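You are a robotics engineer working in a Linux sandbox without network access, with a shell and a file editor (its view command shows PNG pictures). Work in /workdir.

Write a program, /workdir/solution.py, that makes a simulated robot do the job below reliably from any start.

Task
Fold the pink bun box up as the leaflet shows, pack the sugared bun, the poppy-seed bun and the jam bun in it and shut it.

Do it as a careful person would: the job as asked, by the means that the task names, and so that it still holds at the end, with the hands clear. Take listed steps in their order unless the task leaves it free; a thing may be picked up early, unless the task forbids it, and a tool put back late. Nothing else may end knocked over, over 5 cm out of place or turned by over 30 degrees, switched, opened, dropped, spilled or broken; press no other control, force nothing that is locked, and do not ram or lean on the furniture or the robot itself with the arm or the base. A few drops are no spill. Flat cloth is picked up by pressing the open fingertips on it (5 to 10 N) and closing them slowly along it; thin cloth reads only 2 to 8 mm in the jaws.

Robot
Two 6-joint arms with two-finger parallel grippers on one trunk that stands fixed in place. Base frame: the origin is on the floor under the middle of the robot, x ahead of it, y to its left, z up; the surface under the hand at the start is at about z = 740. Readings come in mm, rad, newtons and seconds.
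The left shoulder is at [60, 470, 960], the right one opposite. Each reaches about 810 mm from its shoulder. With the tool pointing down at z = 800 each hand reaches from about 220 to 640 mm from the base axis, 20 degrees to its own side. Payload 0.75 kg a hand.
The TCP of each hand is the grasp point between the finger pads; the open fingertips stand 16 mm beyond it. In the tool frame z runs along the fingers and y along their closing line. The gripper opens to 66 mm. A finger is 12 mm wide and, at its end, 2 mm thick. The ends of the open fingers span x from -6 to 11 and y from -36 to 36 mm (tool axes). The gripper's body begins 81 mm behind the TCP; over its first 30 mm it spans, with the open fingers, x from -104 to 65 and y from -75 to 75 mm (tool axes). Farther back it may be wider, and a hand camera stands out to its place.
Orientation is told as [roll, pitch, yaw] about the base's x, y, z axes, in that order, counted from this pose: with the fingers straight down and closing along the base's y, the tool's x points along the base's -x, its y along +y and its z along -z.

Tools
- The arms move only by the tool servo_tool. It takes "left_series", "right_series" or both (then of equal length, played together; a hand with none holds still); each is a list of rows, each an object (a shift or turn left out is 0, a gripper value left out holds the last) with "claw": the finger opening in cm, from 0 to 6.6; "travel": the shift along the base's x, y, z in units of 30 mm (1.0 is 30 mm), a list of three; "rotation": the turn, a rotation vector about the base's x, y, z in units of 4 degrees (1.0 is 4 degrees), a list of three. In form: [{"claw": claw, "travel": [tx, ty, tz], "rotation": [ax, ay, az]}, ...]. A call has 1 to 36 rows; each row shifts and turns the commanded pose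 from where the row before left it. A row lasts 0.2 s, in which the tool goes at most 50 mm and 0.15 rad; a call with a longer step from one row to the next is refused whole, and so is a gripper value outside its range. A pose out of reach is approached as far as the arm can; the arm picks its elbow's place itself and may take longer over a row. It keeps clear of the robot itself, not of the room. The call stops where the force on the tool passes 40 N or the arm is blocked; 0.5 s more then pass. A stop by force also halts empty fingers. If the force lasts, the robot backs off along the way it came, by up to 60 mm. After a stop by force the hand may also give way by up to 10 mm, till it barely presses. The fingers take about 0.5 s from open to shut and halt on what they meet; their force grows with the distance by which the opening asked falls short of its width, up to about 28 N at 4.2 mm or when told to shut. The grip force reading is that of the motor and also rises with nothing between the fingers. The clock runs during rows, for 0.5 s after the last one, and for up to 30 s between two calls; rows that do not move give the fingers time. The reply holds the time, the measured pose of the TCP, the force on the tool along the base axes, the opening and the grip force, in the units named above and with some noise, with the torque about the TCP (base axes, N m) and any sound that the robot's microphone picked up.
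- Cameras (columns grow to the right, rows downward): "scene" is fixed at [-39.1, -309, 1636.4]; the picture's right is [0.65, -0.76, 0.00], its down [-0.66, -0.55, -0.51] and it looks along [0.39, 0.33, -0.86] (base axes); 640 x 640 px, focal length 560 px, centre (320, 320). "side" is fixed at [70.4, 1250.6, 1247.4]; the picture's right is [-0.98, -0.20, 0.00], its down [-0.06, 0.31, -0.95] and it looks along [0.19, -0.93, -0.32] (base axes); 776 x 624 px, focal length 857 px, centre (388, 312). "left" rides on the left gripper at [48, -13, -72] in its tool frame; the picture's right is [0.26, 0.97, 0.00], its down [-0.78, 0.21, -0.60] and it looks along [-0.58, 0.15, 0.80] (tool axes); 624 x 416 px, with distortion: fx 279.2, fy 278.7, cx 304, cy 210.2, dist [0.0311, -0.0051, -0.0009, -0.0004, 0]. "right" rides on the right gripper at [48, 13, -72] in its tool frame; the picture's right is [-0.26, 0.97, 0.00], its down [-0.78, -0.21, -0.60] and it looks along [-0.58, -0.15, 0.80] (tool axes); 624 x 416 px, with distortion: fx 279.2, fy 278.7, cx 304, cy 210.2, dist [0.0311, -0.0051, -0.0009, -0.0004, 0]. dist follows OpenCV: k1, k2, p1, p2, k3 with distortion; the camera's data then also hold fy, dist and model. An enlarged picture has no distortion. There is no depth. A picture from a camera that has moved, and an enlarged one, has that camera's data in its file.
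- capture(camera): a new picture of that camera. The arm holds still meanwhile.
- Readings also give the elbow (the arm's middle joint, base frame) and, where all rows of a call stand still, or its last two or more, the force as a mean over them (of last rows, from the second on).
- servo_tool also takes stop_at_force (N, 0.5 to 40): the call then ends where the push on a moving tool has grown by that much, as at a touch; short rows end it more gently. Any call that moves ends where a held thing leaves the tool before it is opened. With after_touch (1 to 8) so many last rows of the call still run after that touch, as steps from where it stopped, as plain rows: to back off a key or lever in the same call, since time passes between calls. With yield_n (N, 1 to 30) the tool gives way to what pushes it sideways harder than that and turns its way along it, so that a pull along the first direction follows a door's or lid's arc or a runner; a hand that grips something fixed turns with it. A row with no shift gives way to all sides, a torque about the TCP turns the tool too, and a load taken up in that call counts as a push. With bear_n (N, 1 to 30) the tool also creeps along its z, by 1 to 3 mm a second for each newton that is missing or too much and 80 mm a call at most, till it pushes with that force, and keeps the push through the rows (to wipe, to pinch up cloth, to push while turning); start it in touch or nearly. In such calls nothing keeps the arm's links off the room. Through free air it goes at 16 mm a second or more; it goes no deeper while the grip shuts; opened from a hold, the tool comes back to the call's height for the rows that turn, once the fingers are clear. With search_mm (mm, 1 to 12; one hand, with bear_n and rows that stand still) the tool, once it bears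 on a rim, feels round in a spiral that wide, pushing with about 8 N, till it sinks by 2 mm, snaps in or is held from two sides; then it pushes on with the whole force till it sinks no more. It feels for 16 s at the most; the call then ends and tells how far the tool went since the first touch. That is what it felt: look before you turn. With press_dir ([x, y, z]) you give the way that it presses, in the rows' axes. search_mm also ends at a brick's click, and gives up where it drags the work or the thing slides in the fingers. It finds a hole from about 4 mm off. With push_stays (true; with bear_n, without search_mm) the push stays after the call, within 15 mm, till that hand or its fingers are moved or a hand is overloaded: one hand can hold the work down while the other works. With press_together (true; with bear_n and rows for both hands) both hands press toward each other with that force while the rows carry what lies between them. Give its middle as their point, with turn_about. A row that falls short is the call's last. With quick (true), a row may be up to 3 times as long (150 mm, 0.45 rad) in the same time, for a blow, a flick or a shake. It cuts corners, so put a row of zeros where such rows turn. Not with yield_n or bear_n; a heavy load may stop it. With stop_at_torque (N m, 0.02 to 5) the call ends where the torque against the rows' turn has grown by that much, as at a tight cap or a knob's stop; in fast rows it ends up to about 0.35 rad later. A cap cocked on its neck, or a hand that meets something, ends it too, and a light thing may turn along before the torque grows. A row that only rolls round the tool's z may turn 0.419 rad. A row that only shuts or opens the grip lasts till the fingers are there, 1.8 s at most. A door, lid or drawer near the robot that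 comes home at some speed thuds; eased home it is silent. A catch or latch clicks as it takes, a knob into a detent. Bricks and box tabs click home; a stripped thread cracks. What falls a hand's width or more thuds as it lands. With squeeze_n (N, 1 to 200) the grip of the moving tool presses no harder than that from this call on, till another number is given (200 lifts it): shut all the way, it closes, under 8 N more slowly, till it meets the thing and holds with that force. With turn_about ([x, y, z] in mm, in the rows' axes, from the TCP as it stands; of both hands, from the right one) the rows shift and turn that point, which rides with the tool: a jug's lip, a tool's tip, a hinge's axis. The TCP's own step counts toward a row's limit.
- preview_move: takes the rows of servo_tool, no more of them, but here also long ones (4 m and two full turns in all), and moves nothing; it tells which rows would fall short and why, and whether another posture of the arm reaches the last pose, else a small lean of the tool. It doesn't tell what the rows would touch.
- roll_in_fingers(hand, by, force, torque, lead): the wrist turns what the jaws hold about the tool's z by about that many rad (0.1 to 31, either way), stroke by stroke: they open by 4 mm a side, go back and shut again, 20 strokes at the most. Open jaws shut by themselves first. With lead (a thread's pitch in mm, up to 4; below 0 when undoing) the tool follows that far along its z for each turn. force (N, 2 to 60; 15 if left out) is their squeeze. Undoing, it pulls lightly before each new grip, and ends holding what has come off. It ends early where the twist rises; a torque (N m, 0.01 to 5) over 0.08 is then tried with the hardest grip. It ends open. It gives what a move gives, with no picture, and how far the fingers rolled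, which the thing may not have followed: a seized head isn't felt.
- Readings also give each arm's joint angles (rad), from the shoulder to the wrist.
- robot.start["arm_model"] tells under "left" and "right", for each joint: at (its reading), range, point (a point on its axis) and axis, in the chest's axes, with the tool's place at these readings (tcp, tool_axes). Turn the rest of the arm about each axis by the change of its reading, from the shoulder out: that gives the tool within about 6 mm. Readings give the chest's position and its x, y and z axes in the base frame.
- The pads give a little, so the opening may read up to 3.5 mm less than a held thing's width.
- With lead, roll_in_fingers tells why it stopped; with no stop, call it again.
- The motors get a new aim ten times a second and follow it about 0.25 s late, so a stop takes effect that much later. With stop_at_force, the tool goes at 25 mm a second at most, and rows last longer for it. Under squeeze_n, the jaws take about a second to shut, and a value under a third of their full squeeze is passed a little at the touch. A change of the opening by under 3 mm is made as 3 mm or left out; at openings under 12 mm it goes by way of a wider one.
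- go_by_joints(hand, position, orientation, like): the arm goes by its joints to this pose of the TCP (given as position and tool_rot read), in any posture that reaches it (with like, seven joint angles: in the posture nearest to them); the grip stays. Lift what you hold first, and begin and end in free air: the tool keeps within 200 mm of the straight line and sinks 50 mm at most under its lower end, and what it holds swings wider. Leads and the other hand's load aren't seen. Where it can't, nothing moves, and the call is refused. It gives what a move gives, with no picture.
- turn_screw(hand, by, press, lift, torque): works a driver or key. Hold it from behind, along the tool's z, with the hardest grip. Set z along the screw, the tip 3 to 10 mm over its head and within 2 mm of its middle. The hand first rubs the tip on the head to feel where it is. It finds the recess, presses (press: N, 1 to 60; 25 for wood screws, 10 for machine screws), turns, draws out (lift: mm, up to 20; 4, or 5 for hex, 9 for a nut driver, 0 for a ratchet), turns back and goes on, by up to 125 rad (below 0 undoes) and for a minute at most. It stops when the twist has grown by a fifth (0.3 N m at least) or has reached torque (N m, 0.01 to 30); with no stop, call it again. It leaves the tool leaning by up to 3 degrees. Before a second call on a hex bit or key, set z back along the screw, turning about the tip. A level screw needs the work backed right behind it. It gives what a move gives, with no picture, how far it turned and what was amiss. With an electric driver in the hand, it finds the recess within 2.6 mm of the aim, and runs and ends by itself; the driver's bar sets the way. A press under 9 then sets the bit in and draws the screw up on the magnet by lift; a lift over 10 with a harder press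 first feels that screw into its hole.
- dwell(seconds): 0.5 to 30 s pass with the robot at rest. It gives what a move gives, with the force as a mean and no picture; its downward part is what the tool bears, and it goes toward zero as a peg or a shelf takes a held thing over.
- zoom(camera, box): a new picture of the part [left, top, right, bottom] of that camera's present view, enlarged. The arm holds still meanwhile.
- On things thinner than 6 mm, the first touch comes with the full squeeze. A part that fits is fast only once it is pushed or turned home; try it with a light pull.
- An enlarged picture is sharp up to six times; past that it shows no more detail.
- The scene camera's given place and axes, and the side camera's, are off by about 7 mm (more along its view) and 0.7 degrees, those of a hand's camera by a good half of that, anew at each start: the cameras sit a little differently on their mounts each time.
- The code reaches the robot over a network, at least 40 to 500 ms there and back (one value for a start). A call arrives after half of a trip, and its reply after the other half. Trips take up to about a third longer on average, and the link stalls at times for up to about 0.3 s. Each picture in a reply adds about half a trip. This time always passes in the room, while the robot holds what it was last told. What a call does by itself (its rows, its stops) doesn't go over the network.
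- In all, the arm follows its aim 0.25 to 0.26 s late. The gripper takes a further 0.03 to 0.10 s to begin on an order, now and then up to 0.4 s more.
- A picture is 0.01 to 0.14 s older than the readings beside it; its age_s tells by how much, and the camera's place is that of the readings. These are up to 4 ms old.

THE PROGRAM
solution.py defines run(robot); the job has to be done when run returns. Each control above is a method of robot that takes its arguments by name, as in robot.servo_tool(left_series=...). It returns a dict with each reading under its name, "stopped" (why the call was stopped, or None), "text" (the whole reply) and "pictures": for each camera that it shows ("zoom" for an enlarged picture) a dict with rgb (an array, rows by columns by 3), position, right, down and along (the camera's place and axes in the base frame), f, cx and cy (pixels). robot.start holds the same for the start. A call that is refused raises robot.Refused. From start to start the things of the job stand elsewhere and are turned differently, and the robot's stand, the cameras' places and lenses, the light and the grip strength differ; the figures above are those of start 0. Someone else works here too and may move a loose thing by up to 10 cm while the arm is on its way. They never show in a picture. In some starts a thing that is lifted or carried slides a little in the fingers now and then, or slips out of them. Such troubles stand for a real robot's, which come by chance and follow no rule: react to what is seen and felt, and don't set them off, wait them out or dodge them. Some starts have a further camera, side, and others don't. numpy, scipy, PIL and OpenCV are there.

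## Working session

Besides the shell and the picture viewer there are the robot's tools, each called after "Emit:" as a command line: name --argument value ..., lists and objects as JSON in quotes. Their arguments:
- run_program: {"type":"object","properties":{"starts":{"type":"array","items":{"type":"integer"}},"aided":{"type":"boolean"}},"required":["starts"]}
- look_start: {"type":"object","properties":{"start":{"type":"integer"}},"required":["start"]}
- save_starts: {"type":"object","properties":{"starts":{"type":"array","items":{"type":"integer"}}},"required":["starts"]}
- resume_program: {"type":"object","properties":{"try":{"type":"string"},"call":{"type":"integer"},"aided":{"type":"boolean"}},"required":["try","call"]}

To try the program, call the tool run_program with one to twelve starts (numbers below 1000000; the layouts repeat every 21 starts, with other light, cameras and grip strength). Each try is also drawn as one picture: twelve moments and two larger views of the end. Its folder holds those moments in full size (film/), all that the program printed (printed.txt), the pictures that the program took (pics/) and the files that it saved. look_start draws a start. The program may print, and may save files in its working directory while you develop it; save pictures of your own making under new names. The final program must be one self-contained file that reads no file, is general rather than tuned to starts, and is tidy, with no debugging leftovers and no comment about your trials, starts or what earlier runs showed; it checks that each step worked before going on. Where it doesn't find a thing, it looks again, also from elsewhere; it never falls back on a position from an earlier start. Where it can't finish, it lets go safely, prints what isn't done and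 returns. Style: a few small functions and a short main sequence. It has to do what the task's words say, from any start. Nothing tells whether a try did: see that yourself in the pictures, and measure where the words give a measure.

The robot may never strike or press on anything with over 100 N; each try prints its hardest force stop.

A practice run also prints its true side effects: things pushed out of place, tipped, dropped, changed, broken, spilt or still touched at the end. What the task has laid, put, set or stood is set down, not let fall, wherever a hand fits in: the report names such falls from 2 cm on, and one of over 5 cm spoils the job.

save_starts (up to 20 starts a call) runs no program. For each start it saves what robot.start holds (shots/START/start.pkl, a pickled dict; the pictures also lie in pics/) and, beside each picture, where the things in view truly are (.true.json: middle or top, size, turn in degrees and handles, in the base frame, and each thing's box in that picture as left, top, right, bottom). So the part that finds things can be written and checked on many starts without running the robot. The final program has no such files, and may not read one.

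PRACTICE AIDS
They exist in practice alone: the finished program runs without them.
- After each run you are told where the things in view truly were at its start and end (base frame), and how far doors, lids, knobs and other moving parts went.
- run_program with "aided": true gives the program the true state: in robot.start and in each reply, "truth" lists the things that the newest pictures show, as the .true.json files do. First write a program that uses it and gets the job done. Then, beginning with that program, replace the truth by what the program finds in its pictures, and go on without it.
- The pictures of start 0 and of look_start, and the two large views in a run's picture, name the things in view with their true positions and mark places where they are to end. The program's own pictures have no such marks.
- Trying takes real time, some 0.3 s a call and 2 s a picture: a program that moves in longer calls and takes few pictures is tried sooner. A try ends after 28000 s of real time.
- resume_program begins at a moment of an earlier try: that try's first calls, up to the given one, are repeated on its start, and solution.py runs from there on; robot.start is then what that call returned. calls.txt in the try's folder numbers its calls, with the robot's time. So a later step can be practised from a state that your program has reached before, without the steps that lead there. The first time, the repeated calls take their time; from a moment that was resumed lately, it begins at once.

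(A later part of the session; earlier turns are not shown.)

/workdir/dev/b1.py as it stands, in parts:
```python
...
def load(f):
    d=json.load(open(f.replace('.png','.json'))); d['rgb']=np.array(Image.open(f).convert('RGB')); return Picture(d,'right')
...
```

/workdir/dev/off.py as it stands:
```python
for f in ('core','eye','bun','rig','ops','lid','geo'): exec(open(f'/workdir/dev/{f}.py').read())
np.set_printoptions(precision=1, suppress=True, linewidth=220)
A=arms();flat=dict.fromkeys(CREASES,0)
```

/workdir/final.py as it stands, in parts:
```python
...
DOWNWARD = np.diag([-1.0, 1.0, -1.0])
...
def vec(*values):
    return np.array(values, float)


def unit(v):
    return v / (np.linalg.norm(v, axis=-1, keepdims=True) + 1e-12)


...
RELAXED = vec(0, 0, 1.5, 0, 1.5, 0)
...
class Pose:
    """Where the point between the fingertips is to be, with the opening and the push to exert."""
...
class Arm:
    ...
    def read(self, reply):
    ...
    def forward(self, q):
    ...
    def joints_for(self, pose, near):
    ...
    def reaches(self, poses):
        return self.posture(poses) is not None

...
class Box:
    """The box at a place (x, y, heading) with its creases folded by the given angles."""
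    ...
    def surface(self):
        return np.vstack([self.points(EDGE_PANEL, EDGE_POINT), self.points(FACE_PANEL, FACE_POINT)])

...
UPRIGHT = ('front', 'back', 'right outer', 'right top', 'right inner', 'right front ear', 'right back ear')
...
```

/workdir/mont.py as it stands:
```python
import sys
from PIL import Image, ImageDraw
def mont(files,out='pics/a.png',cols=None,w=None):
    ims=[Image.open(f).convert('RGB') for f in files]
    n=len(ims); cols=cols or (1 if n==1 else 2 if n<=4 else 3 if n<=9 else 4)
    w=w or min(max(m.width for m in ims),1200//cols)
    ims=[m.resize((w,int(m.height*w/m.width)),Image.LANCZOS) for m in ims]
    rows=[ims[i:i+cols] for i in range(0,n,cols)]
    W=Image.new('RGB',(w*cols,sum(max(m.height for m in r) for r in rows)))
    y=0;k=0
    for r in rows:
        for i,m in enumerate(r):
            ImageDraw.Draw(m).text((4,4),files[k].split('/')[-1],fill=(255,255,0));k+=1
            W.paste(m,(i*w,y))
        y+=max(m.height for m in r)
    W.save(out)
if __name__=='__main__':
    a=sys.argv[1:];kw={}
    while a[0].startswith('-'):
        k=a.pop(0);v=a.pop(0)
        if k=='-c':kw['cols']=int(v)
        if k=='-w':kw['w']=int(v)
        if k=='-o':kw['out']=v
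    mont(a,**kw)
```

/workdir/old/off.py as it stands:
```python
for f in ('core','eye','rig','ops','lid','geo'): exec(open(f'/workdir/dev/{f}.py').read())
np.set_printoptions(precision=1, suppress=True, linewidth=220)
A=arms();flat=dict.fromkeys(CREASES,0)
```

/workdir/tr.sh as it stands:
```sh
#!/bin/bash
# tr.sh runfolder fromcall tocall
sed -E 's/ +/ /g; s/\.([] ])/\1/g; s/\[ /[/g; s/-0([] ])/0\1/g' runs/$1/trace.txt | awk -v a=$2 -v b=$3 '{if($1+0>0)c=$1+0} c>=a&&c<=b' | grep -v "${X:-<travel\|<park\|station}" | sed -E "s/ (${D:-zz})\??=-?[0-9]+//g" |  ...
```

View /workdir/pics/a.png

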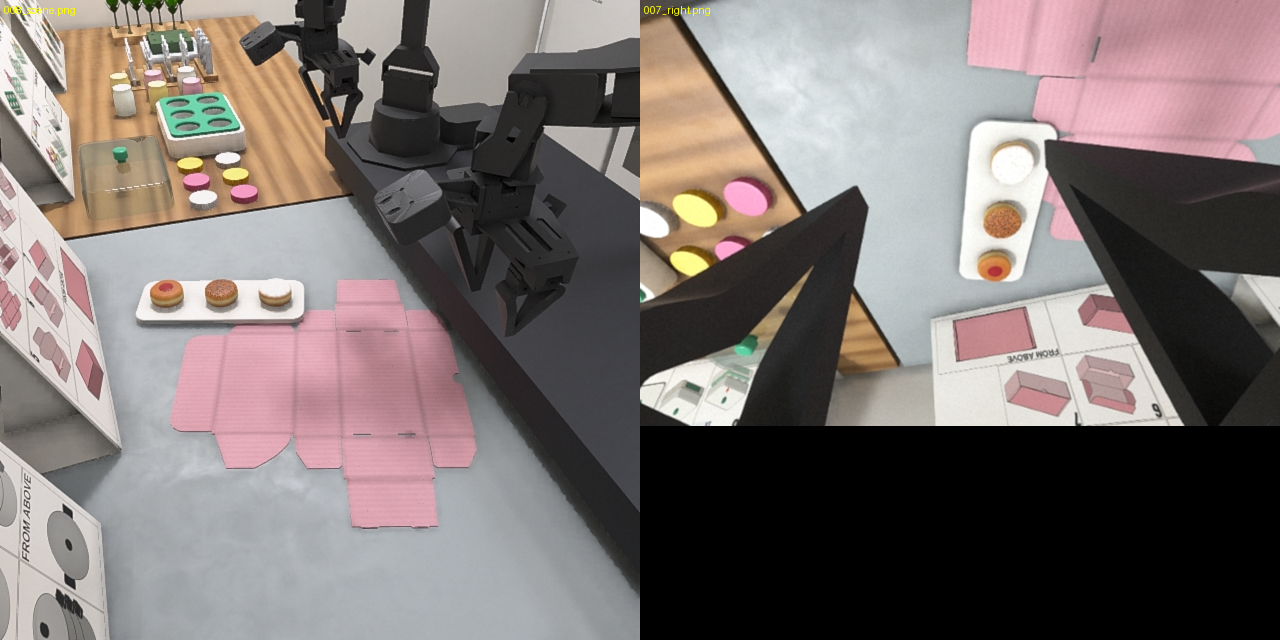

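```bash
cd /workdir && grep -h " bun " runs/093_start140/log.txt runs/093_start129/log.txt | grep -v MOVED | sed -E 's/ +/ /g'; ./tr.sh 093_start138 36 66 | cut -c1-200; ls runs/093_start138/*.png;  python3 mont.py -c 3 runs/093_start138/v0[1-3]*.png
```

```text
 bun sugared [ 524. -184. 762.] coarse [-4. 2. 0.] fine [4. 2. 0.] inbox [ 188. -224. 22.]
 bun sugared [358. 105. 754.] coarse [ 6. -2. -0.] fine [ 4. 2. -0.] inbox [ 9. 58. 14.]
 bun poppy-seed [ 525. -218. 762.] coarse [ 30. -42. 0.] fine None inbox [ 191. -257. 22.]
 TROUBLE 652 pack_bun the poppy-seed bun was moved | [342. 46. 741.] -3 t0 front?=91 back?=89 lbe?=90 lfe?=90 lo?=90 lt?=86 li?=93 rbe=90 rfe=90 ro=90 rt=87 ri=93
 bun poppy-seed [ 525. -218. 762.] coarse [2. 2. 0.] fine [3. 2. 0.] inbox [ 178. -269. 22.]
 bun poppy-seed [356. -10. 754.] coarse [ 6. 5. -0.] fine [ 2. 4. -0.] inbox [ 9. -61. 14.]
 bun jam [ 584. -342. 762.] coarse [1. 2. 0.] fine [4. 2. 0.] inbox [ 238. -392. 22.]
 bun jam [340. 51. 754.] coarse [ 4. -1. -0.] fine [ 4. 4. -0.] inbox [-7. 1. 14.]
 bun sugared [ 381. -118. 762.] coarse [-6. 2. 0.] fine [-3. 2. 0.] inbox [ 39. -299. 22.]
 bun sugared [362. 110. 754.] coarse [-3. -4. -0.] fine [-2. 4. -0.] inbox [18. 60. 14.]
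 bun poppy-seed [ 463. -137. 762.] coarse [-6. 2. 0.] fine [-2. 2. 0.] inbox [ 117. -319. 22.]
 bun poppy-seed [362. -9. 754.] coarse [-4. 3. -0.] fine [-4. 4. -0.] inbox [ 19. -59. 14.]
 bun jam [ 546. -155. 762.] coarse [-6. 2. 0.] fine [-3. 2. 0.] inbox [ 203. -205. 22.]
 bun jam [344. 50. 754.] coarse [-3. 0. -0.] fine [-4. 2. -0.] inbox [ 0. -0. 14.]
 37 travel<approach<drag l tip[184 288 280] off[1 0 0] F[-1 3 -2] w66.0 | [281 60 741] 34 t0 
 44 look<locate<approach<drag left False 56 / 121 err[-2 -1 0] 
 45 look<locate<approach<drag scene False 124 / 214 err[-2 -1 0] 
 search<locate<approach<drag [359 27 76] err[78 -33 42] 
 45 look<locate<approach<drag scene False 47 / 233 err[78 -33 42] 
 45 look<locate<approach<drag left False 35 / 154 err[78 -33 42] 
 TROUBLE 45 locate<approach<drag the box is not to be seen | [281 60 741] 34 t0 
 54 look<review left False 28 / 136 err[78 -33 42] 
 54 look<review scene False 56 / 273 err[78 -33 42] 
 search<review [279 63 34] err[-2 3 0] 
 55 look<locate<review left True 164 / 165 err[-2 0 0] 
 58 travel<approach<drag l tip[183 287 280] off[0 0 0] F[-3 2 -2] w66.0 | [281 60 741] 34 t0 
 62 look<locate<approach<drag left False 44 / 134 err[-2 0 0] 
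 63 look<locate<approach<drag scene False 112 / 203 err[-2 0 0] 
 search<locate<approach<drag [275 68 34] err[-6 8 0] 
 63 look<locate<approach<drag scene False 111 / 202 err[-6 8 0] 
 63 look<locate<approach<drag left False 44 / 131 err[-6 8 0] 
 TROUBLE 63 locate<approach<drag the box is not to be seen | [281 60 741] 34 t0 
runs/093_start138/film.png
runs/093_start138/v01_44left.png
runs/093_start138/v02_45scene.png
runs/093_start138/v03_45scene.png
runs/093_start138/v04_45left.png
runs/093_start138/v05_trouble.png
runs/093_start138/v06_54left.png
runs/093_start138/v07_54scene.png
runs/093_start138/v08_62left.png
runs/093_start138/v09_63scene.png
runs/093_start138/v10_63scene.png
runs/093_start138/v11_63left.png
runs/093_start138/v12_trouble.png
runs/093_start138/v13_trouble.png
```

View /workdir/pics/a.png

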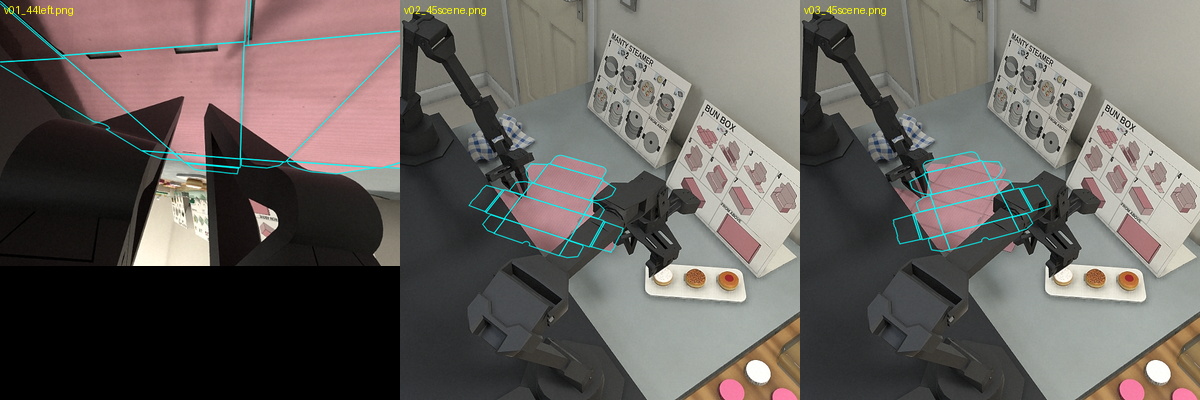

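```bash
cd /workdir && ./tr.sh 093_start135 405 428 | cut -c1-200; ./tr.sh 093_start142 336 345 | cut -c1-200; ls runs/093_start135/v0[1-4]*.png runs/093_start142/v0[1-3]*;  python3 mont.py -c 2 runs/093_start135/v02*.png runs/093_start135/v03*.png runs/093_start142/v0[12]*.png
```

```text
 406 travel<approach<raise_back l tip[-115 194 281] off[1 1 1] F[-2 1 -2] w65.9 | [384 199 741] -3 t0 front=89 lbe=91 lfe=-13 rbe?=93 rfe?=88 ro?=39 rt?=10 ri?=92
 413 look<locate<approach<raise_back left True 66 / 86 err[-8 2 0] lfe+13 rbe-5
 414 settle<raise_back<close_side l tip[61 104 41] off[-1 1 0] F[-5 2 1] w29.9 | [384 199 741] -3 t0 front=89 lbe=91 lfe=-13 rbe=93 rfe?=88 ro?=39 rt?=10 ri?=92
 415 settle<raise_back<close_side l tip[62 104 41] off[-1 0 0] F[-6 2 1] w29.9 | [384 199 741] -3 t0 front=89 lbe=91 lfe=-13 rbe=93 rfe?=88 ro?=39 rt?=10 ri?=92
 416 grip<raise_back<close_side l tip[63 103 41] off[0 -1 0] F[0 0 0] w0.7 | [385 199 741] -3 t0 front=89 lbe=89 lfe=-13 rbe=93 rfe?=88 ro?=39 rt?=10 ri?=92
 417 raise_back<close_side l tip[15 104 11] off[1 0 0] F[-1 1 4] w0.7 | [386 199 741] -1 t0 front=89 back=83 lbe=88 lfe=-13 rbe=93 rfe=88 ro?=39 rt?=10 ri?=92
 418 look<check<raise_back<close_side scene False 49 / 86 err[-10 2 -2] back+5 lfe+13 rbe-5
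 TROUBLE 418 check<raise_back<close_side the back does not stay folded | [386 199 741] -1 t0 front=89 back=83 lbe=88 lfe=-13 rbe=93 rfe=88 ro?=39 rt?=10 ri?=92
 338 look<locate<approach<raise_back left True 86 / 113 err[3 2 0] lfe+12
 339 settle<raise_back<close_side l tip[62 103 41] off[0 0 0] F[0 1 0] w29.9 | [363 192 741] -1 t0 front=89 lbe=91 lfe=-12 rbe=91 rfe?=89 ro?=30 rt?=5 ri?=92
 340 grip<raise_back<close_side l tip[62 103 41] off[0 0 0] F[2 -1 0] w0.8 | [363 192 741] -1 t0 front=89 lbe=89 lfe=-12 rbe=91 rfe?=89 ro?=30 rt?=5 ri?=92
 341 raise_back<close_side l tip[13 105 10] off[-1 2 0] F[0 2 6] w0.8 | [368 192 741] 1 t0 front=88 back=84 lbe=88 lfe=-12 rbe=91 rfe=89 ro?=30 rt?=5 ri?=92
 342 look<check<raise_back<close_side scene False 15 / 87 err[-2 2 -2] back+36 lfe+12
 TROUBLE 342 check<raise_back<close_side the back does not stay folded | [368 192 741] 1 t0 front=88 back=84 lbe=88 lfe=-12 rbe=91 rfe=89 ro?=30 rt?=5 ri?=92
runs/093_start135/v01_275left.png
runs/093_start135/v02_418scene.png
runs/093_start135/v03_trouble.png
runs/093_start135/v04_429left.png
runs/093_start142/v01_38left.png
runs/093_start142/v02_342scene.png
runs/093_start142/v03_trouble.png
```

View /workdir/pics/a.png

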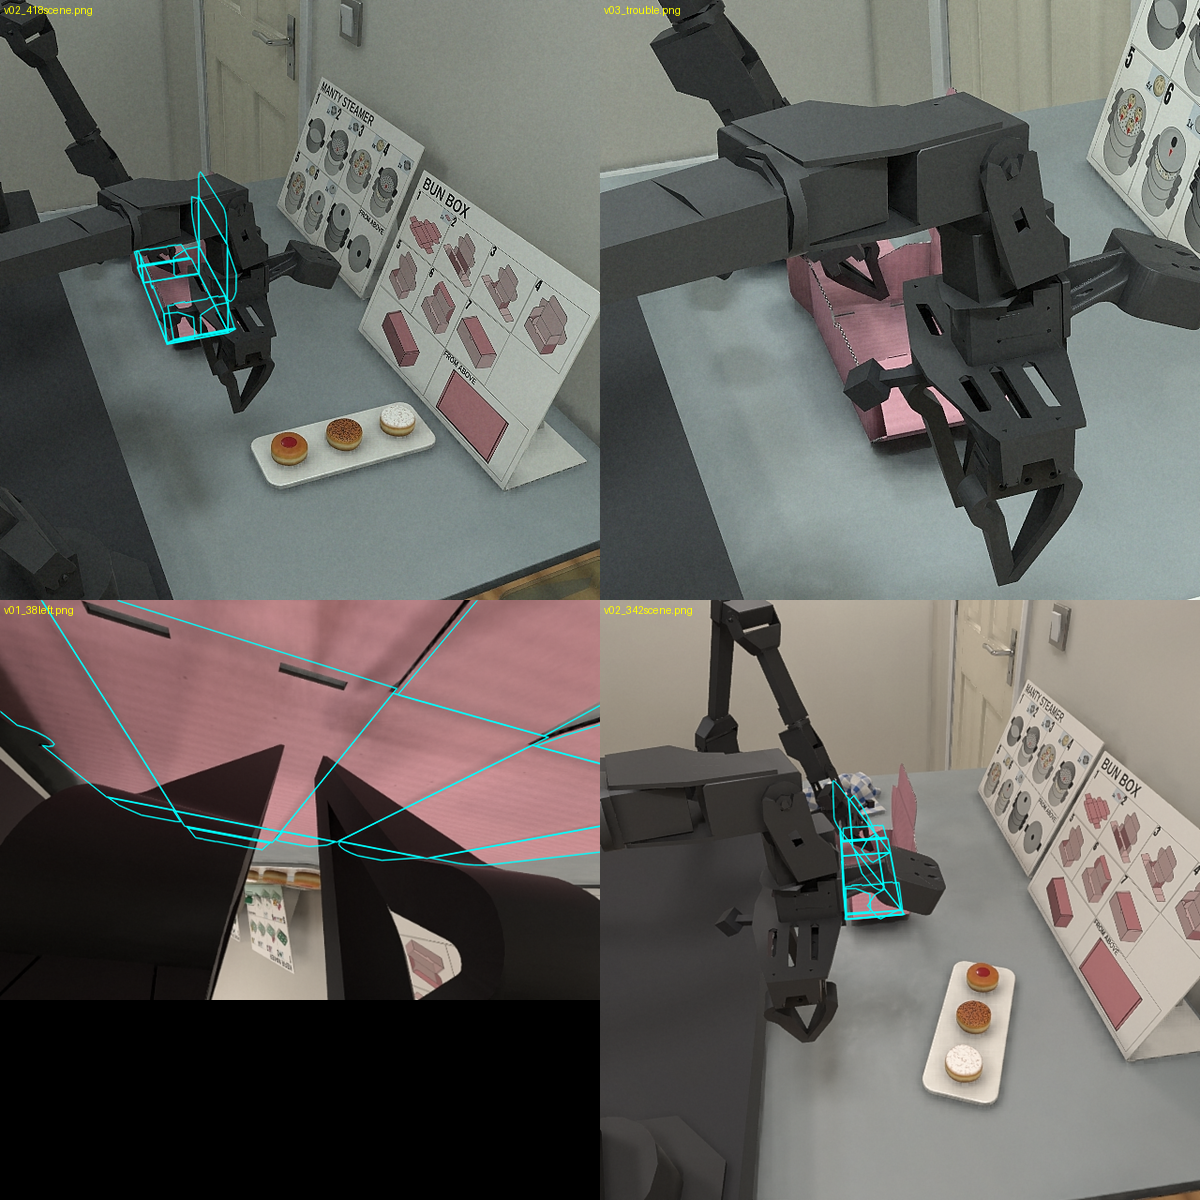

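```bash
cd /workdir && D='rbe|rfe|ro|rt|ri' ./tr.sh 093_start141 658 717 | cut -c1-210; python3 dev/lockstat.py 093
```

```text
 659 travel<approach<take_wall r tip[-55 -458 281] off[0 0 1] F[2 1 1] w65.5 | [348 55 741] -2 t0 front?=91 back?=86 lbe=89 lfe=90 lo=38 lt=11 li=92
 665 look<locate<approach<take_wall right False 25 / 38 err[-3 1 0] rt-4 ri+4
 666 look<locate<approach<take_wall scene True 169 / 202 err[-3 1 0] rt-4 ri+4
 667 settle<take_wall<steady_box r tip[-11 -102 43] off[1 1 1] F[-1 0 0] w41.5 | [348 55 741] -2 t0 front=91 back=86 lbe?=89 lfe?=90 lo?=38 lt?=11 li?=92
 668 settle<take_wall<steady_box r tip[-12 -105 41] off[0 -2 -1] F[-2 -2 -2] w41.5 | [348 55 741] -2 t0 front=91 back=86 lbe?=89 lfe?=90 lo?=38 lt?=11 li?=92
 669 settle<take_wall<steady_box r tip[-11 -104 42] off[1 -1 0] F[1 0 -1] w41.5 | [348 55 741] -2 t0 front=91 back=86 lbe?=89 lfe?=90 lo?=38 lt?=11 li?=92
 670 settle<take_wall<steady_box r tip[-11 -104 42] off[1 -1 0] F[-1 -3 -1] w41.5 | [348 55 741] -2 t0 front=91 back=86 lbe?=89 lfe?=90 lo?=38 lt?=11 li?=92
 671 settle<take_wall<steady_box r tip[-10 -102 42] off[2 1 0] F[-3 -4 0] w41.5 | [348 55 741] -2 t0 front=91 back=86 lbe?=89 lfe?=90 lo?=38 lt?=11 li?=92
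 672 grip<take_wall<steady_box<close_side r tip[-10 -100 42] off[2 3 0] F[0 0 0] w5.5 | [349 59 741] -2 t0 front=91 back=86 lbe?=89 lfe?=90 lo?=38 lt?=11 li?=92
 673 take_wall<steady_box<close_side r tip[-11 -103 42] off[1 0 0] F[1 2 14] w5.5 | [349 56 742] -3 t0 front=91 back=86 lbe?=89 lfe?=90 lo?=38 lt?=11 li?=92
 674 travel<approach<raise_wall l tip[-88 342 281] off[0 1 1] F[-1 -1 -1] w65.8 | [349 56 742] -3 t0 front=91 back=86 lbe?=89 lfe?=90 lo?=38 lt?=11 li?=92
 679 look<locate<approach<raise_wall left True 66 / 88 err[-5 0 1] rt-4
 680 settle<raise_wall<lock_wall l tip[17 143 45] off[-1 1 0] F[-1 0 -2] w65.8 | [349 56 741] -3 t0 front?=91 back?=86 lbe=89 lfe=90 lo=38 lt=11 li=94
 681 settle<raise_wall<lock_wall l tip[19 141 45] off[1 -1 1] F[4 -1 -3] w65.8 | [349 56 741] -3 t0 front?=91 back?=86 lbe=89 lfe=90 lo=38 lt=11 li=94
 682 settle<raise_wall<lock_wall l tip[17 142 44] off[-1 0 -1] F[0 0 -2] w65.8 | [349 56 741] -3 t0 front?=91 back?=86 lbe=89 lfe=90 lo=38 lt=11 li=95
 683 settle<raise_wall<lock_wall l tip[18 142 45] off[0 0 0] F[-1 0 -2] w65.8 | [349 56 741] -3 t0 front?=91 back?=86 lbe=89 lfe=90 lo=38 lt=11 li=95
 684 raise_wall<lock_wall<close_side l tip[-11 104 61] off[0 2 0] F[-1 2 0] w65.8 | [349 55 742] -3 t1 front?=91 back?=86 lbe=89 lfe=90 lo=87 lt=11 li=93
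 685 raise_wall<lock_wall<close_side l tip[-8 104 49] off[0 1 -1] F[0 3 26] w66.0 | [349 55 741] -3 t0 front?=91 back?=86 lbe=90 lfe=90 lo=90 lt=79 li=94
 686 raise_wall<lock_wall<close_side l tip[-9 102 50] off[-2 1 -3] F[-1 0 4] w66.0 | [349 55 741] -3 t0 front?=91 back?=86 lbe=90 lfe=89 lo=88 lt=68 li=81
 687 let_go<lock_wall<close_side r tip[-11 -103 42] off[0 0 0] F[1 1 0] w5.5 | [349 55 741] -3 t0 front?=91 back?=86 lbe=90 lfe=89 lo=88 lt=68 li=81
 688 grip<let_go<lock_wall<close_side r tip[-11 -102 42] off[0 1 0] F[2 4 -2] w33.5 | [348 55 741] -3 t0 front?=91 back?=86 lbe=90 lfe=89 lo=88 lt=68 li=81
 689 let_go<lock_wall<close_side r tip[-35 -104 131] off[-1 -1 2] F[0 0 -1] w33.5 | [347 55 741] -4 t0 front?=91 back?=86 lbe=90 lfe=89 lo=88 lt=68 li=81
 690 travel<lock_wall<close_side r tip[-34 -101 253] off[0 2 1] F[0 3 -1] w33.5 | [347 55 741] -4 t0 front=91 back=86 lbe=90 lfe=89 lo=88 lt=67 li=81
 695 lock_wall<close_side r tip[3 84 22] off[0 0 2] F[-3 -6 1] w0.0 | [347 55 742] -4 t1 front=91 back=86 lbe=90 lfe=89 lo=89 lt=66 li=94
 696 press_home<lock_wall<close_side l tip[-10 101 50] off[-3 0 -3] F[1 1 2] w66.0 | [343 55 742] -5 t0 front=91 back=86 lbe=90 lfe=89 lo=89 lt=59 li=101
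 697 press_home<lock_wall<close_side r tip[-2 105 14] off[-5 3 2] F[2 2 -2] w0.0 | [332 63 742] -13 t1 front=91 back=86 lbe=90 lfe=90 lo=90 lt=61 li=118
 698 press_home<lock_wall<close_side l tip[-13 104 46] off[-5 2 -6] F[2 3 7] w66.0 r tip[-3 105 12] off[-6 3 0] F[0 -2 0] w0.0 | [332 63 741] -14 t0 front=91 back=86 lbe=90 lfe=90 lo=90 lt=59 li=120
 700 press_home<lock_wall<close_side l tip[-12 106 45] off[-4 3 -6] F[0 5 15] w66.0 r tip[-4 107 14] off[-7 5 2] F[1 0 0] w0.0 | [335 64 741] -13 t0 front=91 back=86 lbe=90 lfe=90 lo=90 lt=59 li=121
 702 press_home<lock_wall<close_side l tip[-12 107 44] off[-4 3 -7] F[2 2 16] w66.0 r tip[-5 104 14] off[-8 5 2] F[2 4 -1] w0.0 | [335 64 741] -13 t0 front=91 back=86 lbe=90 lfe=90 lo=90 lt=56 li=121
 704 press_home<lock_wall<close_side l tip[-11 108 44] off[-3 4 -6] F[-2 4 22] w66.0 r tip[-1 93 13] off[-4 2 -1] F[0 0 -2] w0.0 | [335 63 741] -13 t0 front=91 back=86 lbe=90 lfe=90 lo=90 lt=52 li=113
 706 press_home<lock_wall<close_side l tip[-11 107 44] off[-3 4 -6] F[0 3 28] w66.0 r tip[0 96 18] off[-3 4 4] F[0 0 0] w0.0 | [335 63 741] -13 t0 front=91 back=86 lid=-2 lbe=90 lfe=90 lo=90 lt=52 li=115
 708 press_home<lock_wall<close_side l tip[-11 107 44] off[-3 4 -6] F[-1 3 31] w66.0 r tip[-1 94 15] off[-4 2 1] F[1 1 -1] w0.0 | [335 63 741] -13 t0 front=91 back=86 lid=-2 lbe=90 lfe=90 lo=90 lt=52 li=114
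 710 press_home<lock_wall<close_side r tip[-4 86 20] off[-7 3 0] F[-3 -6 0] w0.0 l tip[-14 102 45] off[-7 2 -8] F[-1 -1 0] w65.8 | [332 62 741] -14 t0 front=89 back=85 lid=-2 lbe=90 lfe=90 lo=90 lt=48 li=109
 711 press_home<lock_wall<close_side l tip[-11 103 46] off[-4 2 -7] F[0 0 -2] w65.8 | [333 61 741] -14 t0 front=89 back=85 lid=-2 lbe=89 lfe=89 lo=89 lt=49 li=110
 712 press_home<lock_wall<close_side r tip[-4 108 18] off[-7 7 6] F[2 4 -1] w0.0 | [323 68 741] -23 t0 front=89 back=85 lbe=90 lfe=90 lo=90 lt=55 li=124
 713 press_home<lock_wall<close_side l tip[-12 104 45] off[-5 2 -7] F[0 2 8] w65.8 r tip[-6 108 17] off[-9 6 5] F[0 -2 0] w0.0 | [323 68 742] -23 t1 front=89 back=85 lbe=90 lfe=90 lo=90 lt=55 li=124
 715 lock_wall<close_side r tip[-12 17 93] off[-5 1 -1] F[-3 -4 0] w33.5 | [323 68 741] -23 t0 front=88 back=84 lid=-8 lbe=89 lfe=89 lo=88 lt=42 li=93
 716 lock_wall<close_side l tip[-13 154 94] off[-2 -2 2] F[0 1 0] w65.8 | [330 52 741] -17 t0 front=88 back=85 lbe=86 lfe=89 lo=52 lt=36 li=77
 TROUBLE 716 lock_wall<close_side the left wall does not click home | [330 52 741] -17 t0 front=88 back=85 lbe=86 lfe=89 lo=52 lt=36 li=77
93_start129 r fr 90 bk 89 bend 76/99 71/85 entry 62/98 t0 off[1 1 1] afresh 53/106 slid [-2, 0, 0, 1] click 5
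93_start129 l fr 91 bk 86 bend 74/101 72/92 entry 73/92 t0 off[1 -0 -2] afresh 64/99 slid [-2, -1, 0, -1] click 2
93_start132 r fr 89 bk 89 bend 75/101 72/92 entry 64/96 t0 off[1 1 -0] afresh 54/107 slid [-3, 1, 0, 2] click 5
93_start132 l fr 91 bk 86 bend 74/102 71/92 entry 67/94 t0 off[2 -0 1] afresh 60/100 slid [-4, -1, 0, -1] click 3
93_start139 r fr 89 bk 90 bend 91/76 86/78 entry 79/83 t0 off[2 -1 1] afresh 61/100 slid [-3, 0, 0, 2] click 5
93_start139 l fr 90 bk 86 bend 75/100 72/93 entry 72/92 t0 off[1 1 -0] afresh 62/101 slid [-2, -2, 0, -1] click 2
93_start140 r fr 89 bk 89 bend 75/100 74/92 entry 68/94 t0 off[0 2 -0] afresh 56/106 slid [-3, 1, 0, 1] click 5
93_start140 l fr 91 bk 86 bend 74/101 73/85 entry 71/88 t0 off[3 -3 -1] afresh 63/97 slid [-2, 0, 0, -1] click 2
93_start141 r fr 88 bk 90 bend 72/104 62/92 entry 55/103 t0 off[1 3 -2] afresh 51/108 slid [-4, 2, 0, 2] click 14
93_start141 l fr 91 bk 86 bend 79/94 68/81 entry 66/94 t1 off[-0 -0 2] afresh 59/101 slid [-6, 0, 1, -2] TROUBLE 12
93_start144 r fr 88 bk 88 bend 96/70 86/70 entry 80/80 t0 off[-1 0 -0] afresh 63/98 slid [-4, 1, 0, 2] click 5
93_start144 l fr 91 bk 86 bend 75/100 74/84 entry 74/87 t0 off[0 1 2] afresh 62/99 slid [-3, 0, 0, -1] click 3
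93_start145 r fr 89 bk 88 bend 99/66 96/66 entry 88/74 t0 off[-0 1 -0] afresh 66/95 slid [-2, 1, 0, 1] click 5
93_start145 l fr 91 bk 86 bend 76/99 71/92 entry 65/95 t0 off[2 -0 0] afresh 58/104 slid [-3, -2, 0, -2] click 3
93_start146 r fr 86 bk 89 bend 86/42 72/58 entry 66/95 t2 off[-0 0 -1] afresh 59/100 slid [-4, -3, 0, 4] click 5
93_start146 l fr 91 bk 86 bend 75/99 71/92 entry 64/96 t0 off[1 1 1] afresh 60/103 slid [-4, -3, 0, -1] click 3
```

```bash
cd /workdir && python3 - <<'E'
import pickle,numpy as np
np.set_printoptions(precision=2,suppress=True)
for n in range(21):
    s=pickle.load(open(f'shots/{n}/start.pkl','rb')); p=s['pictures']
    print(n,np.round(p['scene']['position']),np.array(p['scene']['along']),round(p['scene']['f']),'side' in p and np.round(p['side']['position']))
E
```

```text
0 [ -39. -309. 1636.] [ 0.39  0.33 -0.86] 560 [  70. 1251. 1247.]
1 [ 102. -528. 1632.] [ 0.35  0.44 -0.83] 550 [  393. -1285.  1104.]
2 [ 635.  579. 1540.] [-0.26 -0.64 -0.72] 641 [  149. -1304.  1332.]
3 [ 124.  802. 1489.] [ 0.28 -0.66 -0.7 ] 688 [  78. -648. 1229.]
4 [ 249.  551. 1573.] [ 0.11 -0.63 -0.77] 678 [  -9. 1108. 1199.]
5 [-258. -408. 1407.] [ 0.67  0.47 -0.57] 561 [ 334.  824. 1238.]
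6 [ 128.  805. 1663.] [ 0.22 -0.71 -0.67] 879 [ 153. -852. 1054.]
7 [ 277. -769. 1373.] [ 0.17  0.81 -0.56] 571 [  -86. -1536.  1316.]
8 [ 171. -377. 1614.] [ 0.2   0.52 -0.83] 528 [ 162. -977. 1386.]
9 [ 133. -491. 1647.] [ 0.29  0.48 -0.83] 550 [  -9. 1143. 1297.]
10 [ 428.  814. 1364.] [-0.11 -0.8  -0.59] 637 [ -55. 1196. 1139.]
11 [  42. -669. 1708.] [ 0.27  0.5  -0.82] 636 [-183. 1070. 1444.]
12 [ 113. -836. 1358.] [ 0.38  0.74 -0.55] 715 [ 494.  792. 1184.]
13 [  66. -759. 1372.] [ 0.49  0.69 -0.54] 658 [  317. -1285.  1132.]
14 [ 366.  617. 1531.] [ 0.11 -0.65 -0.75] 596 [ 218. -822. 1246.]
15 [ 403. -808. 1362.] [-0.04  0.82 -0.57] 470 [  216. -1608.  1338.]
16 [   6. -702. 1856.] [ 0.28  0.55 -0.79] 756 [ 195.  904. 1061.]
17 [  86. -408. 1634.] [ 0.3   0.47 -0.83] 542 [ 580.  856. 1248.]
18 [ 276. -739. 1504.] [ 0.25  0.65 -0.72] 634 [  106. -1260.  1099.]
19 [ 171.  601. 1607.] [ 0.28 -0.57 -0.77] 543 [-127. 1441. 1552.]
20 [ 126.  668. 1458.] [ 0.27 -0.68 -0.68] 631 [  239. -1100.  1386.]
```

```bash
cd /workdir && cat dev/feas.py; cat > dev/park.py <<'E'
exec(open('/workdir/dev/off.py').read())
import pickle
up=Box((0,0,0),{**flat,**dict.fromkeys(UPRIGHT,90)})
pts=np.vstack([Box(p,a).surface()[::9] for p,a in (((360,190,0),flat),((360,196,0),up.angles),((345,50,0),up.angles))])
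def hidden(arm,tip,eye):
    q=arm.joints_for(Pose(tip,DOWNWARD),RELAXED); J=np.vstack([arm.forward(q)[3],tip])
    body=np.vstack([np.linspace(a,b,6) for a,b in zip(J,J[1:])])
    d=np.linalg.norm(np.cross(body[:,None]-eye,unit(pts-eye)),axis=2).min(0)
    return (d<65).mean()
C=[(270,400),(400,400),(250,600),(400,600),(150,690),(230,300)]
for n in range(21):
    eye=np.array(pickle.load(open(f'shots/{n}/start.pkl','rb'))['pictures']['scene']['position'])
    name='left' if eye[1]>0 else 'right'; arm=A[name]
    print(n,eye.round(),name,vec(*[hidden(arm,vec(x,y*arm.side,z),eye)*100 for z in (1020,950) for x,y in C]).astype(int))
E
python3 dev/park.py
```

```text
exec(open('/workdir/dev/off.py').read())
import sys
L,R=A['left'],A['right']
def ok(arm,path,back=70,spare=3):
    p=path[0].drawn_back(back); top=p.moved(UP*max(0,TABLE+110-p.tip[2]))
    return arm.posture([p,*path],spare) is not None
def checks(place):
    b=Box(place,flat); r={}
    for c in EDGES:
        if c!='left inner':
            f,l,k=pinch_path(b,c,-1.2); r['p'+short(c)]=ok(L,f+l[::4]+k,25)
    b=b.folded({'front':12,'left back ear':17,'right back ear':20,'right inner':16})
    r['swf']=any(ok(L,sweep_path(b,'front',158,*o)) for o in SWEEP_LEANS)
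    for s in SIDES:
        r['sw'+s[0]]=any(ok(A[s],sweep_path(b,s+' back ear',163,*o)) for o in SWEEP_LEANS[2:])
        r['h'+s[0]]=any(ok(A[s],[pressing(b,s,26,*sp)]) for sp in ((76,0),(86,0),(92,8),(94,18)))
    b=b.folded({'front':88,'left back ear':92,'right back ear':92})
    inward, wall = -b.v, between(-b.u, UP, 88)
    r['clamp']=ok(L,[Pose(b.on('front', -53.5 - 36, 58), aim(between(-wall, inward, 33), inward), 30)],115)
    r['ear']=any(ok(R,ear_path(b,'right',l),115) for l in (28,38))
    r['inner']=ok(R,inner_path(b,'right'),30)
    r['crank']=ok(L,[crank_pose(b,0).moved(UP*45)]+[crank_pose(b,a) for a in np.linspace(0,95,12)],15)
    r['rise']=ok(R,rise_path(b,'right')+top_path(b,'right',TOP_BEND+TOP_LOCK),50)
    r['home']=ok(L,home_path(b,'right'),40)
    return ' '.join(k for k,v in r.items() if not v) or '.'
if __name__=='__main__':
  for x in (345,360,375,390):
    for y in (150,170,190,210,230,250):
        print(x,y,' | '.join(f'{checks((x,y,h)):24}' for h in (-12,-6,0,6,12)))
0 [ -39. -309. 1636.] right [0 0 0 0 0 0 0 0 0 0 0 0]
1 [ 102. -528. 1632.] right [ 0  0  0  0  0 39  0  0  0  0  0 16]
2 [ 635.  579. 1540.] left [ 0 17  0  0  0  0  0 20  0  0  0  0]
3 [ 124.  802. 1489.] left [70 27 97 72 27 30 77 45 79 83  2 37]
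4 [ 249.  551. 1573.] left [62 74  0  2  0 24 33 54  0  1  0 21]
5 [-258. -408. 1407.] right [0 0 0 0 0 0 0 0 0 0 0 0]
6 [ 128.  805. 1663.] left [76 67 44 74  0 34 74 75 24 62  0 37]
7 [ 277. -769. 1373.] right [ 84  41  82 100   0  20  83  81   5  96   0  23]
8 [ 171. -377. 1614.] right [0 0 0 0 0 2 0 0 0 0 0 0]
9 [ 133. -491. 1647.] right [ 0  0  0  0  0 23  0  0  0  0  0 10]
10 [ 428.  814. 1364.] left [ 0 63  0 95  0  0  2 74  0 92  0  0]
11 [  42. -669. 1708.] right [ 9  5  0  0  0 57  0  1  0  0  0 29]
12 [ 113. -836. 1358.] right [ 71   5  89  42 100  82  86  16 100  74  61  85]
13 [  66. -759. 1372.] right [ 69  58 100  94 100  93  92  76 100  99  86  95]
14 [ 366.  617. 1531.] left [14 86  0  8  0  0 13 76  0  3  0  1]
15 [ 403. -808. 1362.] right [  0  95   0 100   0   0   1  95   0  73   0   0]
16 [   6. -702. 1856.] right [ 0  0  0  0  0 35  0  0  0  0  0 17]
17 [  86. -408. 1634.] right [0 0 0 0 0 6 0 0 0 0 0 0]
18 [ 276. -739. 1504.] right [82 98  0 18  0 25 43 80  0  2  0 25]
19 [ 171.  601. 1607.] left [76 74  1 16  0 44 56 68  0 12  0 41]
20 [ 126.  668. 1458.] left [84 65 82 96  1 42 88 75 44 94  0 47]
```

```bash
cd /workdir && cat >> dev/park.py <<'E'
print()
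for n in (3,12,13):
    eye=np.array(pickle.load(open(f'shots/{n}/start.pkl','rb'))['pictures']['scene']['position'])
    name='left' if eye[1]>0 else 'right'; arm=A[name]; res=[]
    for x in range(0,520,60):
        for y in range(340,860,60):
            for z in (960,1020):
                try:
                    if arm.reaches([Pose(vec(x,y*arm.side,z),DOWNWARD)]): res.append((round(hidden(arm,vec(x,y*arm.side,z),eye)*100),x,y,z))
                except Trouble: pass
    print(n,sorted(res)[:16])
E
python3 dev/park.py | tail -3
```

```text
3 [(0, 0, 580, 960), (0, 0, 580, 1020), (0, 0, 640, 960), (0, 0, 640, 1020), (0, 0, 700, 960), (0, 0, 700, 1020), (0, 0, 760, 960), (0, 0, 760, 1020), (0, 0, 820, 960), (0, 0, 820, 1020), (0, 60, 340, 960), (0, 60, 340, 1020), (0, 60, 400, 960), (0, 60, 400, 1020), (0, 60, 460, 960), (0, 60, 460, 1020)]
12 [(0, 0, 640, 960), (0, 0, 640, 1020), (0, 0, 700, 960), (0, 0, 700, 1020), (0, 0, 760, 960), (0, 0, 760, 1020), (0, 0, 820, 960), (0, 0, 820, 1020), (0, 60, 340, 960), (0, 60, 340, 1020), (0, 60, 400, 960), (0, 60, 400, 1020), (0, 60, 460, 960), (0, 60, 460, 1020), (0, 60, 520, 960), (0, 60, 520, 1020)]
13 [(0, 480, 820, 960), (1, 60, 400, 960), (1, 420, 820, 1020), (1, 480, 760, 1020), (2, 0, 700, 960), (2, 0, 700, 1020), (2, 0, 760, 960), (2, 60, 460, 960), (2, 60, 520, 960), (3, 0, 760, 1020), (3, 60, 460, 1020), (3, 60, 580, 960), (3, 480, 760, 960), (4, 420, 820, 960), (5, 0, 820, 960), (5, 60, 400, 1020)]
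```

```bash
cd /workdir && grep -h "raise_wall right\|raise_back<close_side scene\|approach<raise_wall" runs/093*/trace.txt | sed -E 's/ +/ /g' | cut -c1-130 | grep "look" | head -60; n=$(grep -h "look<locate<approach<raise_wall right" runs/093_start145/trace.txt | head -1 | awk '{print $1}'); ls runs/093_start145/pics | grep -A2 -B2 "^$n"; python3 mont.py -c 2 runs/093_start145/pics/${n}_right.png runs/093_start145/pics/000_side.png
```

```text
 432 look<check<raise_back<close_side scene True 114 / 117 err[-4. 1. -1.] lfe+15
 434 look<look<raise_back<close_side scene True 97 / 100 err[-3. 1. -0.] lfe+15
 440 look<locate<approach<raise_wall right True 86 / 92 err[-3. 2. -0.] lfe+15
 618 look<locate<approach<raise_wall left True 67 / 89 err[-5. 1. -1.] 
 377 look<check<raise_back<close_side scene True 118 / 134 err[-8. 1. -1.] lfe+12 rbe-6
 379 look<look<raise_back<close_side scene True 109 / 124 err[-6. 1. 0.] lfe+12 rbe-6
 387 look<locate<approach<raise_wall right True 79 / 79 err[-6. 2. -0.] lfe+12
 545 look<locate<approach<raise_wall left True 65 / 99 err[-8. 1. -1.] 
 418 look<check<raise_back<close_side scene False 49 / 86 err[-10. 2. -2.] back+5 lfe+13 rbe-5
 365 look<check<raise_back<close_side scene True 166 / 194 err[-4. 0. -0.] lfe+12 rbe-6
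 367 look<look<raise_back<close_side scene True 121 / 160 err[-3. 1. 1.] lfe+12 rbe-6
 375 look<locate<approach<raise_wall right True 76 / 85 err[-2. 3. 1.] lfe+12
 550 look<locate<approach<raise_wall left True 82 / 104 err[-1. -0. 0.] 
 391 look<check<raise_back<close_side scene True 259 / 285 err[ 0. 2. -0.] lfe+12 rbe-5
 393 look<look<raise_back<close_side scene True 254 / 281 err[ 1. 2. -0.] lfe+12 rbe-5
 399 look<locate<approach<raise_wall right True 83 / 83 err[ 2. 2. -0.] lfe+12
 580 look<locate<approach<raise_wall left True 65 / 85 err[ 3. 1. -0.] 
 470 look<check<raise_back<close_side scene True 147 / 160 err[-9. 1. -0.] lfe+11
 472 look<look<raise_back<close_side scene True 129 / 145 err[-7. 1. -1.] lfe+11
 474 look<look<raise_back<close_side scene True 95 / 137 err[-4. 2. 1.] lfe+11
 476 look<look<raise_back<close_side scene False 85 / 142 err[-2. 2. 2.] lfe+11
 484 look<locate<approach<raise_wall right False 55 / 102 err[-2. 2. 2.] lfe+11
 485 look<locate<approach<raise_wall scene True 113 / 158 err[-2. 2. 2.] lfe+11
 679 look<locate<approach<raise_wall left True 66 / 88 err[-5. -0. 1.] rt-4
 342 look<check<raise_back<close_side scene False 15 / 87 err[-2. 2. -2.] back+36 lfe+12
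 483 look<check<raise_back<close_side scene True 166 / 204 err[-5. 2. -0.] lfe+12
 485 look<look<raise_back<close_side scene True 167 / 206 err[-4. 2. -0.] lfe+12
 491 look<locate<approach<raise_wall right True 85 / 90 err[-3. 3. -0.] lfe+12 rt+5 ri-4
 668 look<locate<approach<raise_wall left True 74 / 89 err[-2. 1. 1.] 
 347 look<check<raise_back<close_side scene True 302 / 312 err[-7. 1. 0.] lfe+12
 349 look<look<raise_back<close_side scene True 290 / 298 err[-6. 1. 0.] lfe+12
 357 look<locate<approach<raise_wall right True 75 / 99 err[-5. 2. 0.] lfe+12
 520 look<locate<approach<raise_wall left True 79 / 103 err[-5. -1. -0.] 
 457 look<check<raise_back<close_side scene True 233 / 252 err[-3. -1. -0.] front+5
 459 look<look<raise_back<close_side scene True 224 / 242 err[-1. -1. -0.] front+5
 463 look<locate<approach<raise_wall right True 80 / 84 err[-0. 1. -0.] 
 634 look<locate<approach<raise_wall left True 75 / 101 err[ 1. -1. -1.] Traceback (most recent call last):
  File "/workdir/mont.py", line 24, in <module>
    mont(a,**kw)
    ~~~~^^^^^^^^
  File "/workdir/mont.py", line 4, in mont
    ims=[Image.open(f).convert('RGB') for f in files]
         ~~~~~~~~~~^^^
    fp = builtins.open(filename, "rb")
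FileNotFoundError: [Errno 2] No such file or directory: 'runs/093_start145/pics/357_right.png'
```

View /workdir/pics/a.png

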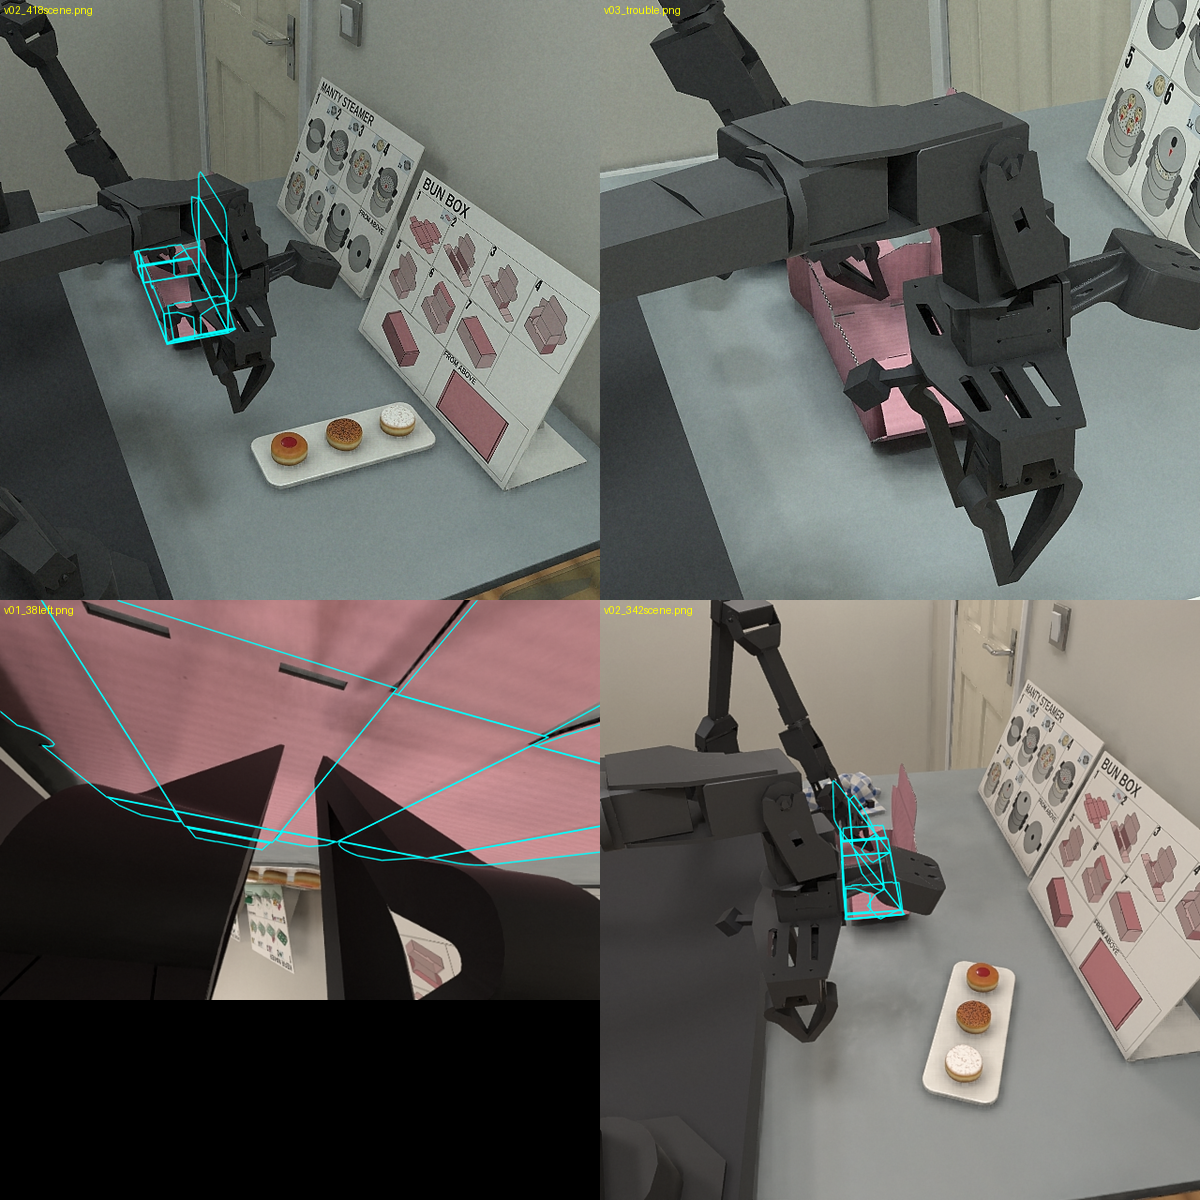

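```bash
cd /workdir && ls runs/093_start145/pics | tail -3; for d in runs/09[123]*; do echo -n "$d: "; grep -h " raise_back<close_side l\| raise_wall<lock_wall<close_side r" $d/trace.txt | sed -E 's/.* (raise_[a-z]+)<.*\| (\[[^]]*\]) (-?[0-9]+) t.*back\??=([0-9]+).*/\2\3 \4;/' | sed -E 's/ +/ /g; s/\.//g; s/ 74[0-9]//' | head -7 | tr '\n' ' '; echo; done | cut -c1-200
```

```text
818_left.png
819_scene.json
819_scene.png
runs/091_start10: [376 198]-3 86; [376 198]-2 87; [375 197]-2 90; [374 197]-2 90; [372 198]-3 90; [372 198]-3 90; 
runs/091_start11: [361 221]-1 87; [360 220]-1 87; [360 220]-1 89; [359 221]-2 89; [356 222]-3 89; [356 222]-3 89; 
runs/091_start17: [372 220]3 84; [371 219]2 88; [369 219]2 88; [369 219]2 88; [369 219]2 88; 
runs/091_start19: [376 202]2 82; [374 201]1 90; [373 201]1 90; [373 201]1 90; [373 201]1 90; 
runs/091_start3: [375 222]1 83; [375 222]1 89; [374 222]1 89; [374 222]1 89; [374 222]1 89; [379 183]3 87; [379 183]3 89; 
runs/091_start8: [366 201]3 85; [366 200]2 86; [366 200]2 88; [365 200]2 88; [365 200]2 88; [365 200]2 88; 
runs/092_start105: [361 203]3 84; [361 203]3 88; [361 203]2 88; [360 203]2 88; [360 202]2 88; 
runs/092_start106: [375 201]1 86; [375 200]1 87; [374 200]1 89; [374 200]0 89; [374 200]0 89; [374 200]0 89; 
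runs/092_start108: [375 214]5 84; [375 214]4 90; [372 213]3 90; [372 213]3 90; [372 213]3 90; 
runs/092_start109: [381 198]3 84; [381 197]2 86; [381 197]2 89; [380 197]2 89; [379 197]2 89; [379 198]2 89; 
runs/092_start110: [374 184]0 87; [374 184]0 88; [374 183]0 88; [374 183]0 88; [374 184]0 88; [374 184]0 88; [374 184]0 88; 
runs/092_start115: [367 192]3 85; [367 192]3 87; [367 192]2 88; [366 192]2 89; [366 192]2 89; [366 192]2 89; 
runs/092_start116: [369 206]0 86; [368 205]0 91; [368 205]0 91; [368 205]0 91; [368 206]0 91; [367 206]0 91; [367 206]0 91; 
runs/092_start124: [374 195]1 84; [373 195]1 87; [374 195]1 89; [373 195]1 89; [373 195]1 89; [373 195]1 89; 
runs/093_start129: [369 203]2 84; [369 203]1 89; [368 203]1 89; [368 203]1 89; [368 203]1 89; 
runs/093_start132: [373 198]2 83; [372 198]1 89; [370 198]0 89; [369 199]-1 89; [369 199]-1 89; 
runs/093_start133: 
runs/093_start135: [386 199]-1 83; 
runs/093_start138: 
runs/093_start139: [372 198]2 81; [372 197]0 90; [371 197]0 90; [371 197]0 90; [371 197]0 90; 
runs/093_start140: [370 192]-1 84; [370 192]-1 89; [367 193]-2 89; [366 194]-3 89; [366 194]-3 89; 
runs/093_start141: [377 197]3 83; [376 197]3 88; [374 196]1 90; [371 195]0 89; [372 195]0 90; [372 195]1 90; [372 195]1 90; 
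runs/093_start142: [368 192]1 84; 
runs/093_start144: [372 198]1 85; [372 198]1 88; [371 198]0 88; [371 198]0 88; [371 198]0 88; 
runs/093_start145: [376 185]0 85; [376 185]0 88; [376 186]0 88; [376 186]0 88; [375 185]0 88; 
runs/093_start146: [370 190]2 85; [369 190]2 89; [368 190]2 89; [368 190]2 89; [368 190]2 89; 
```

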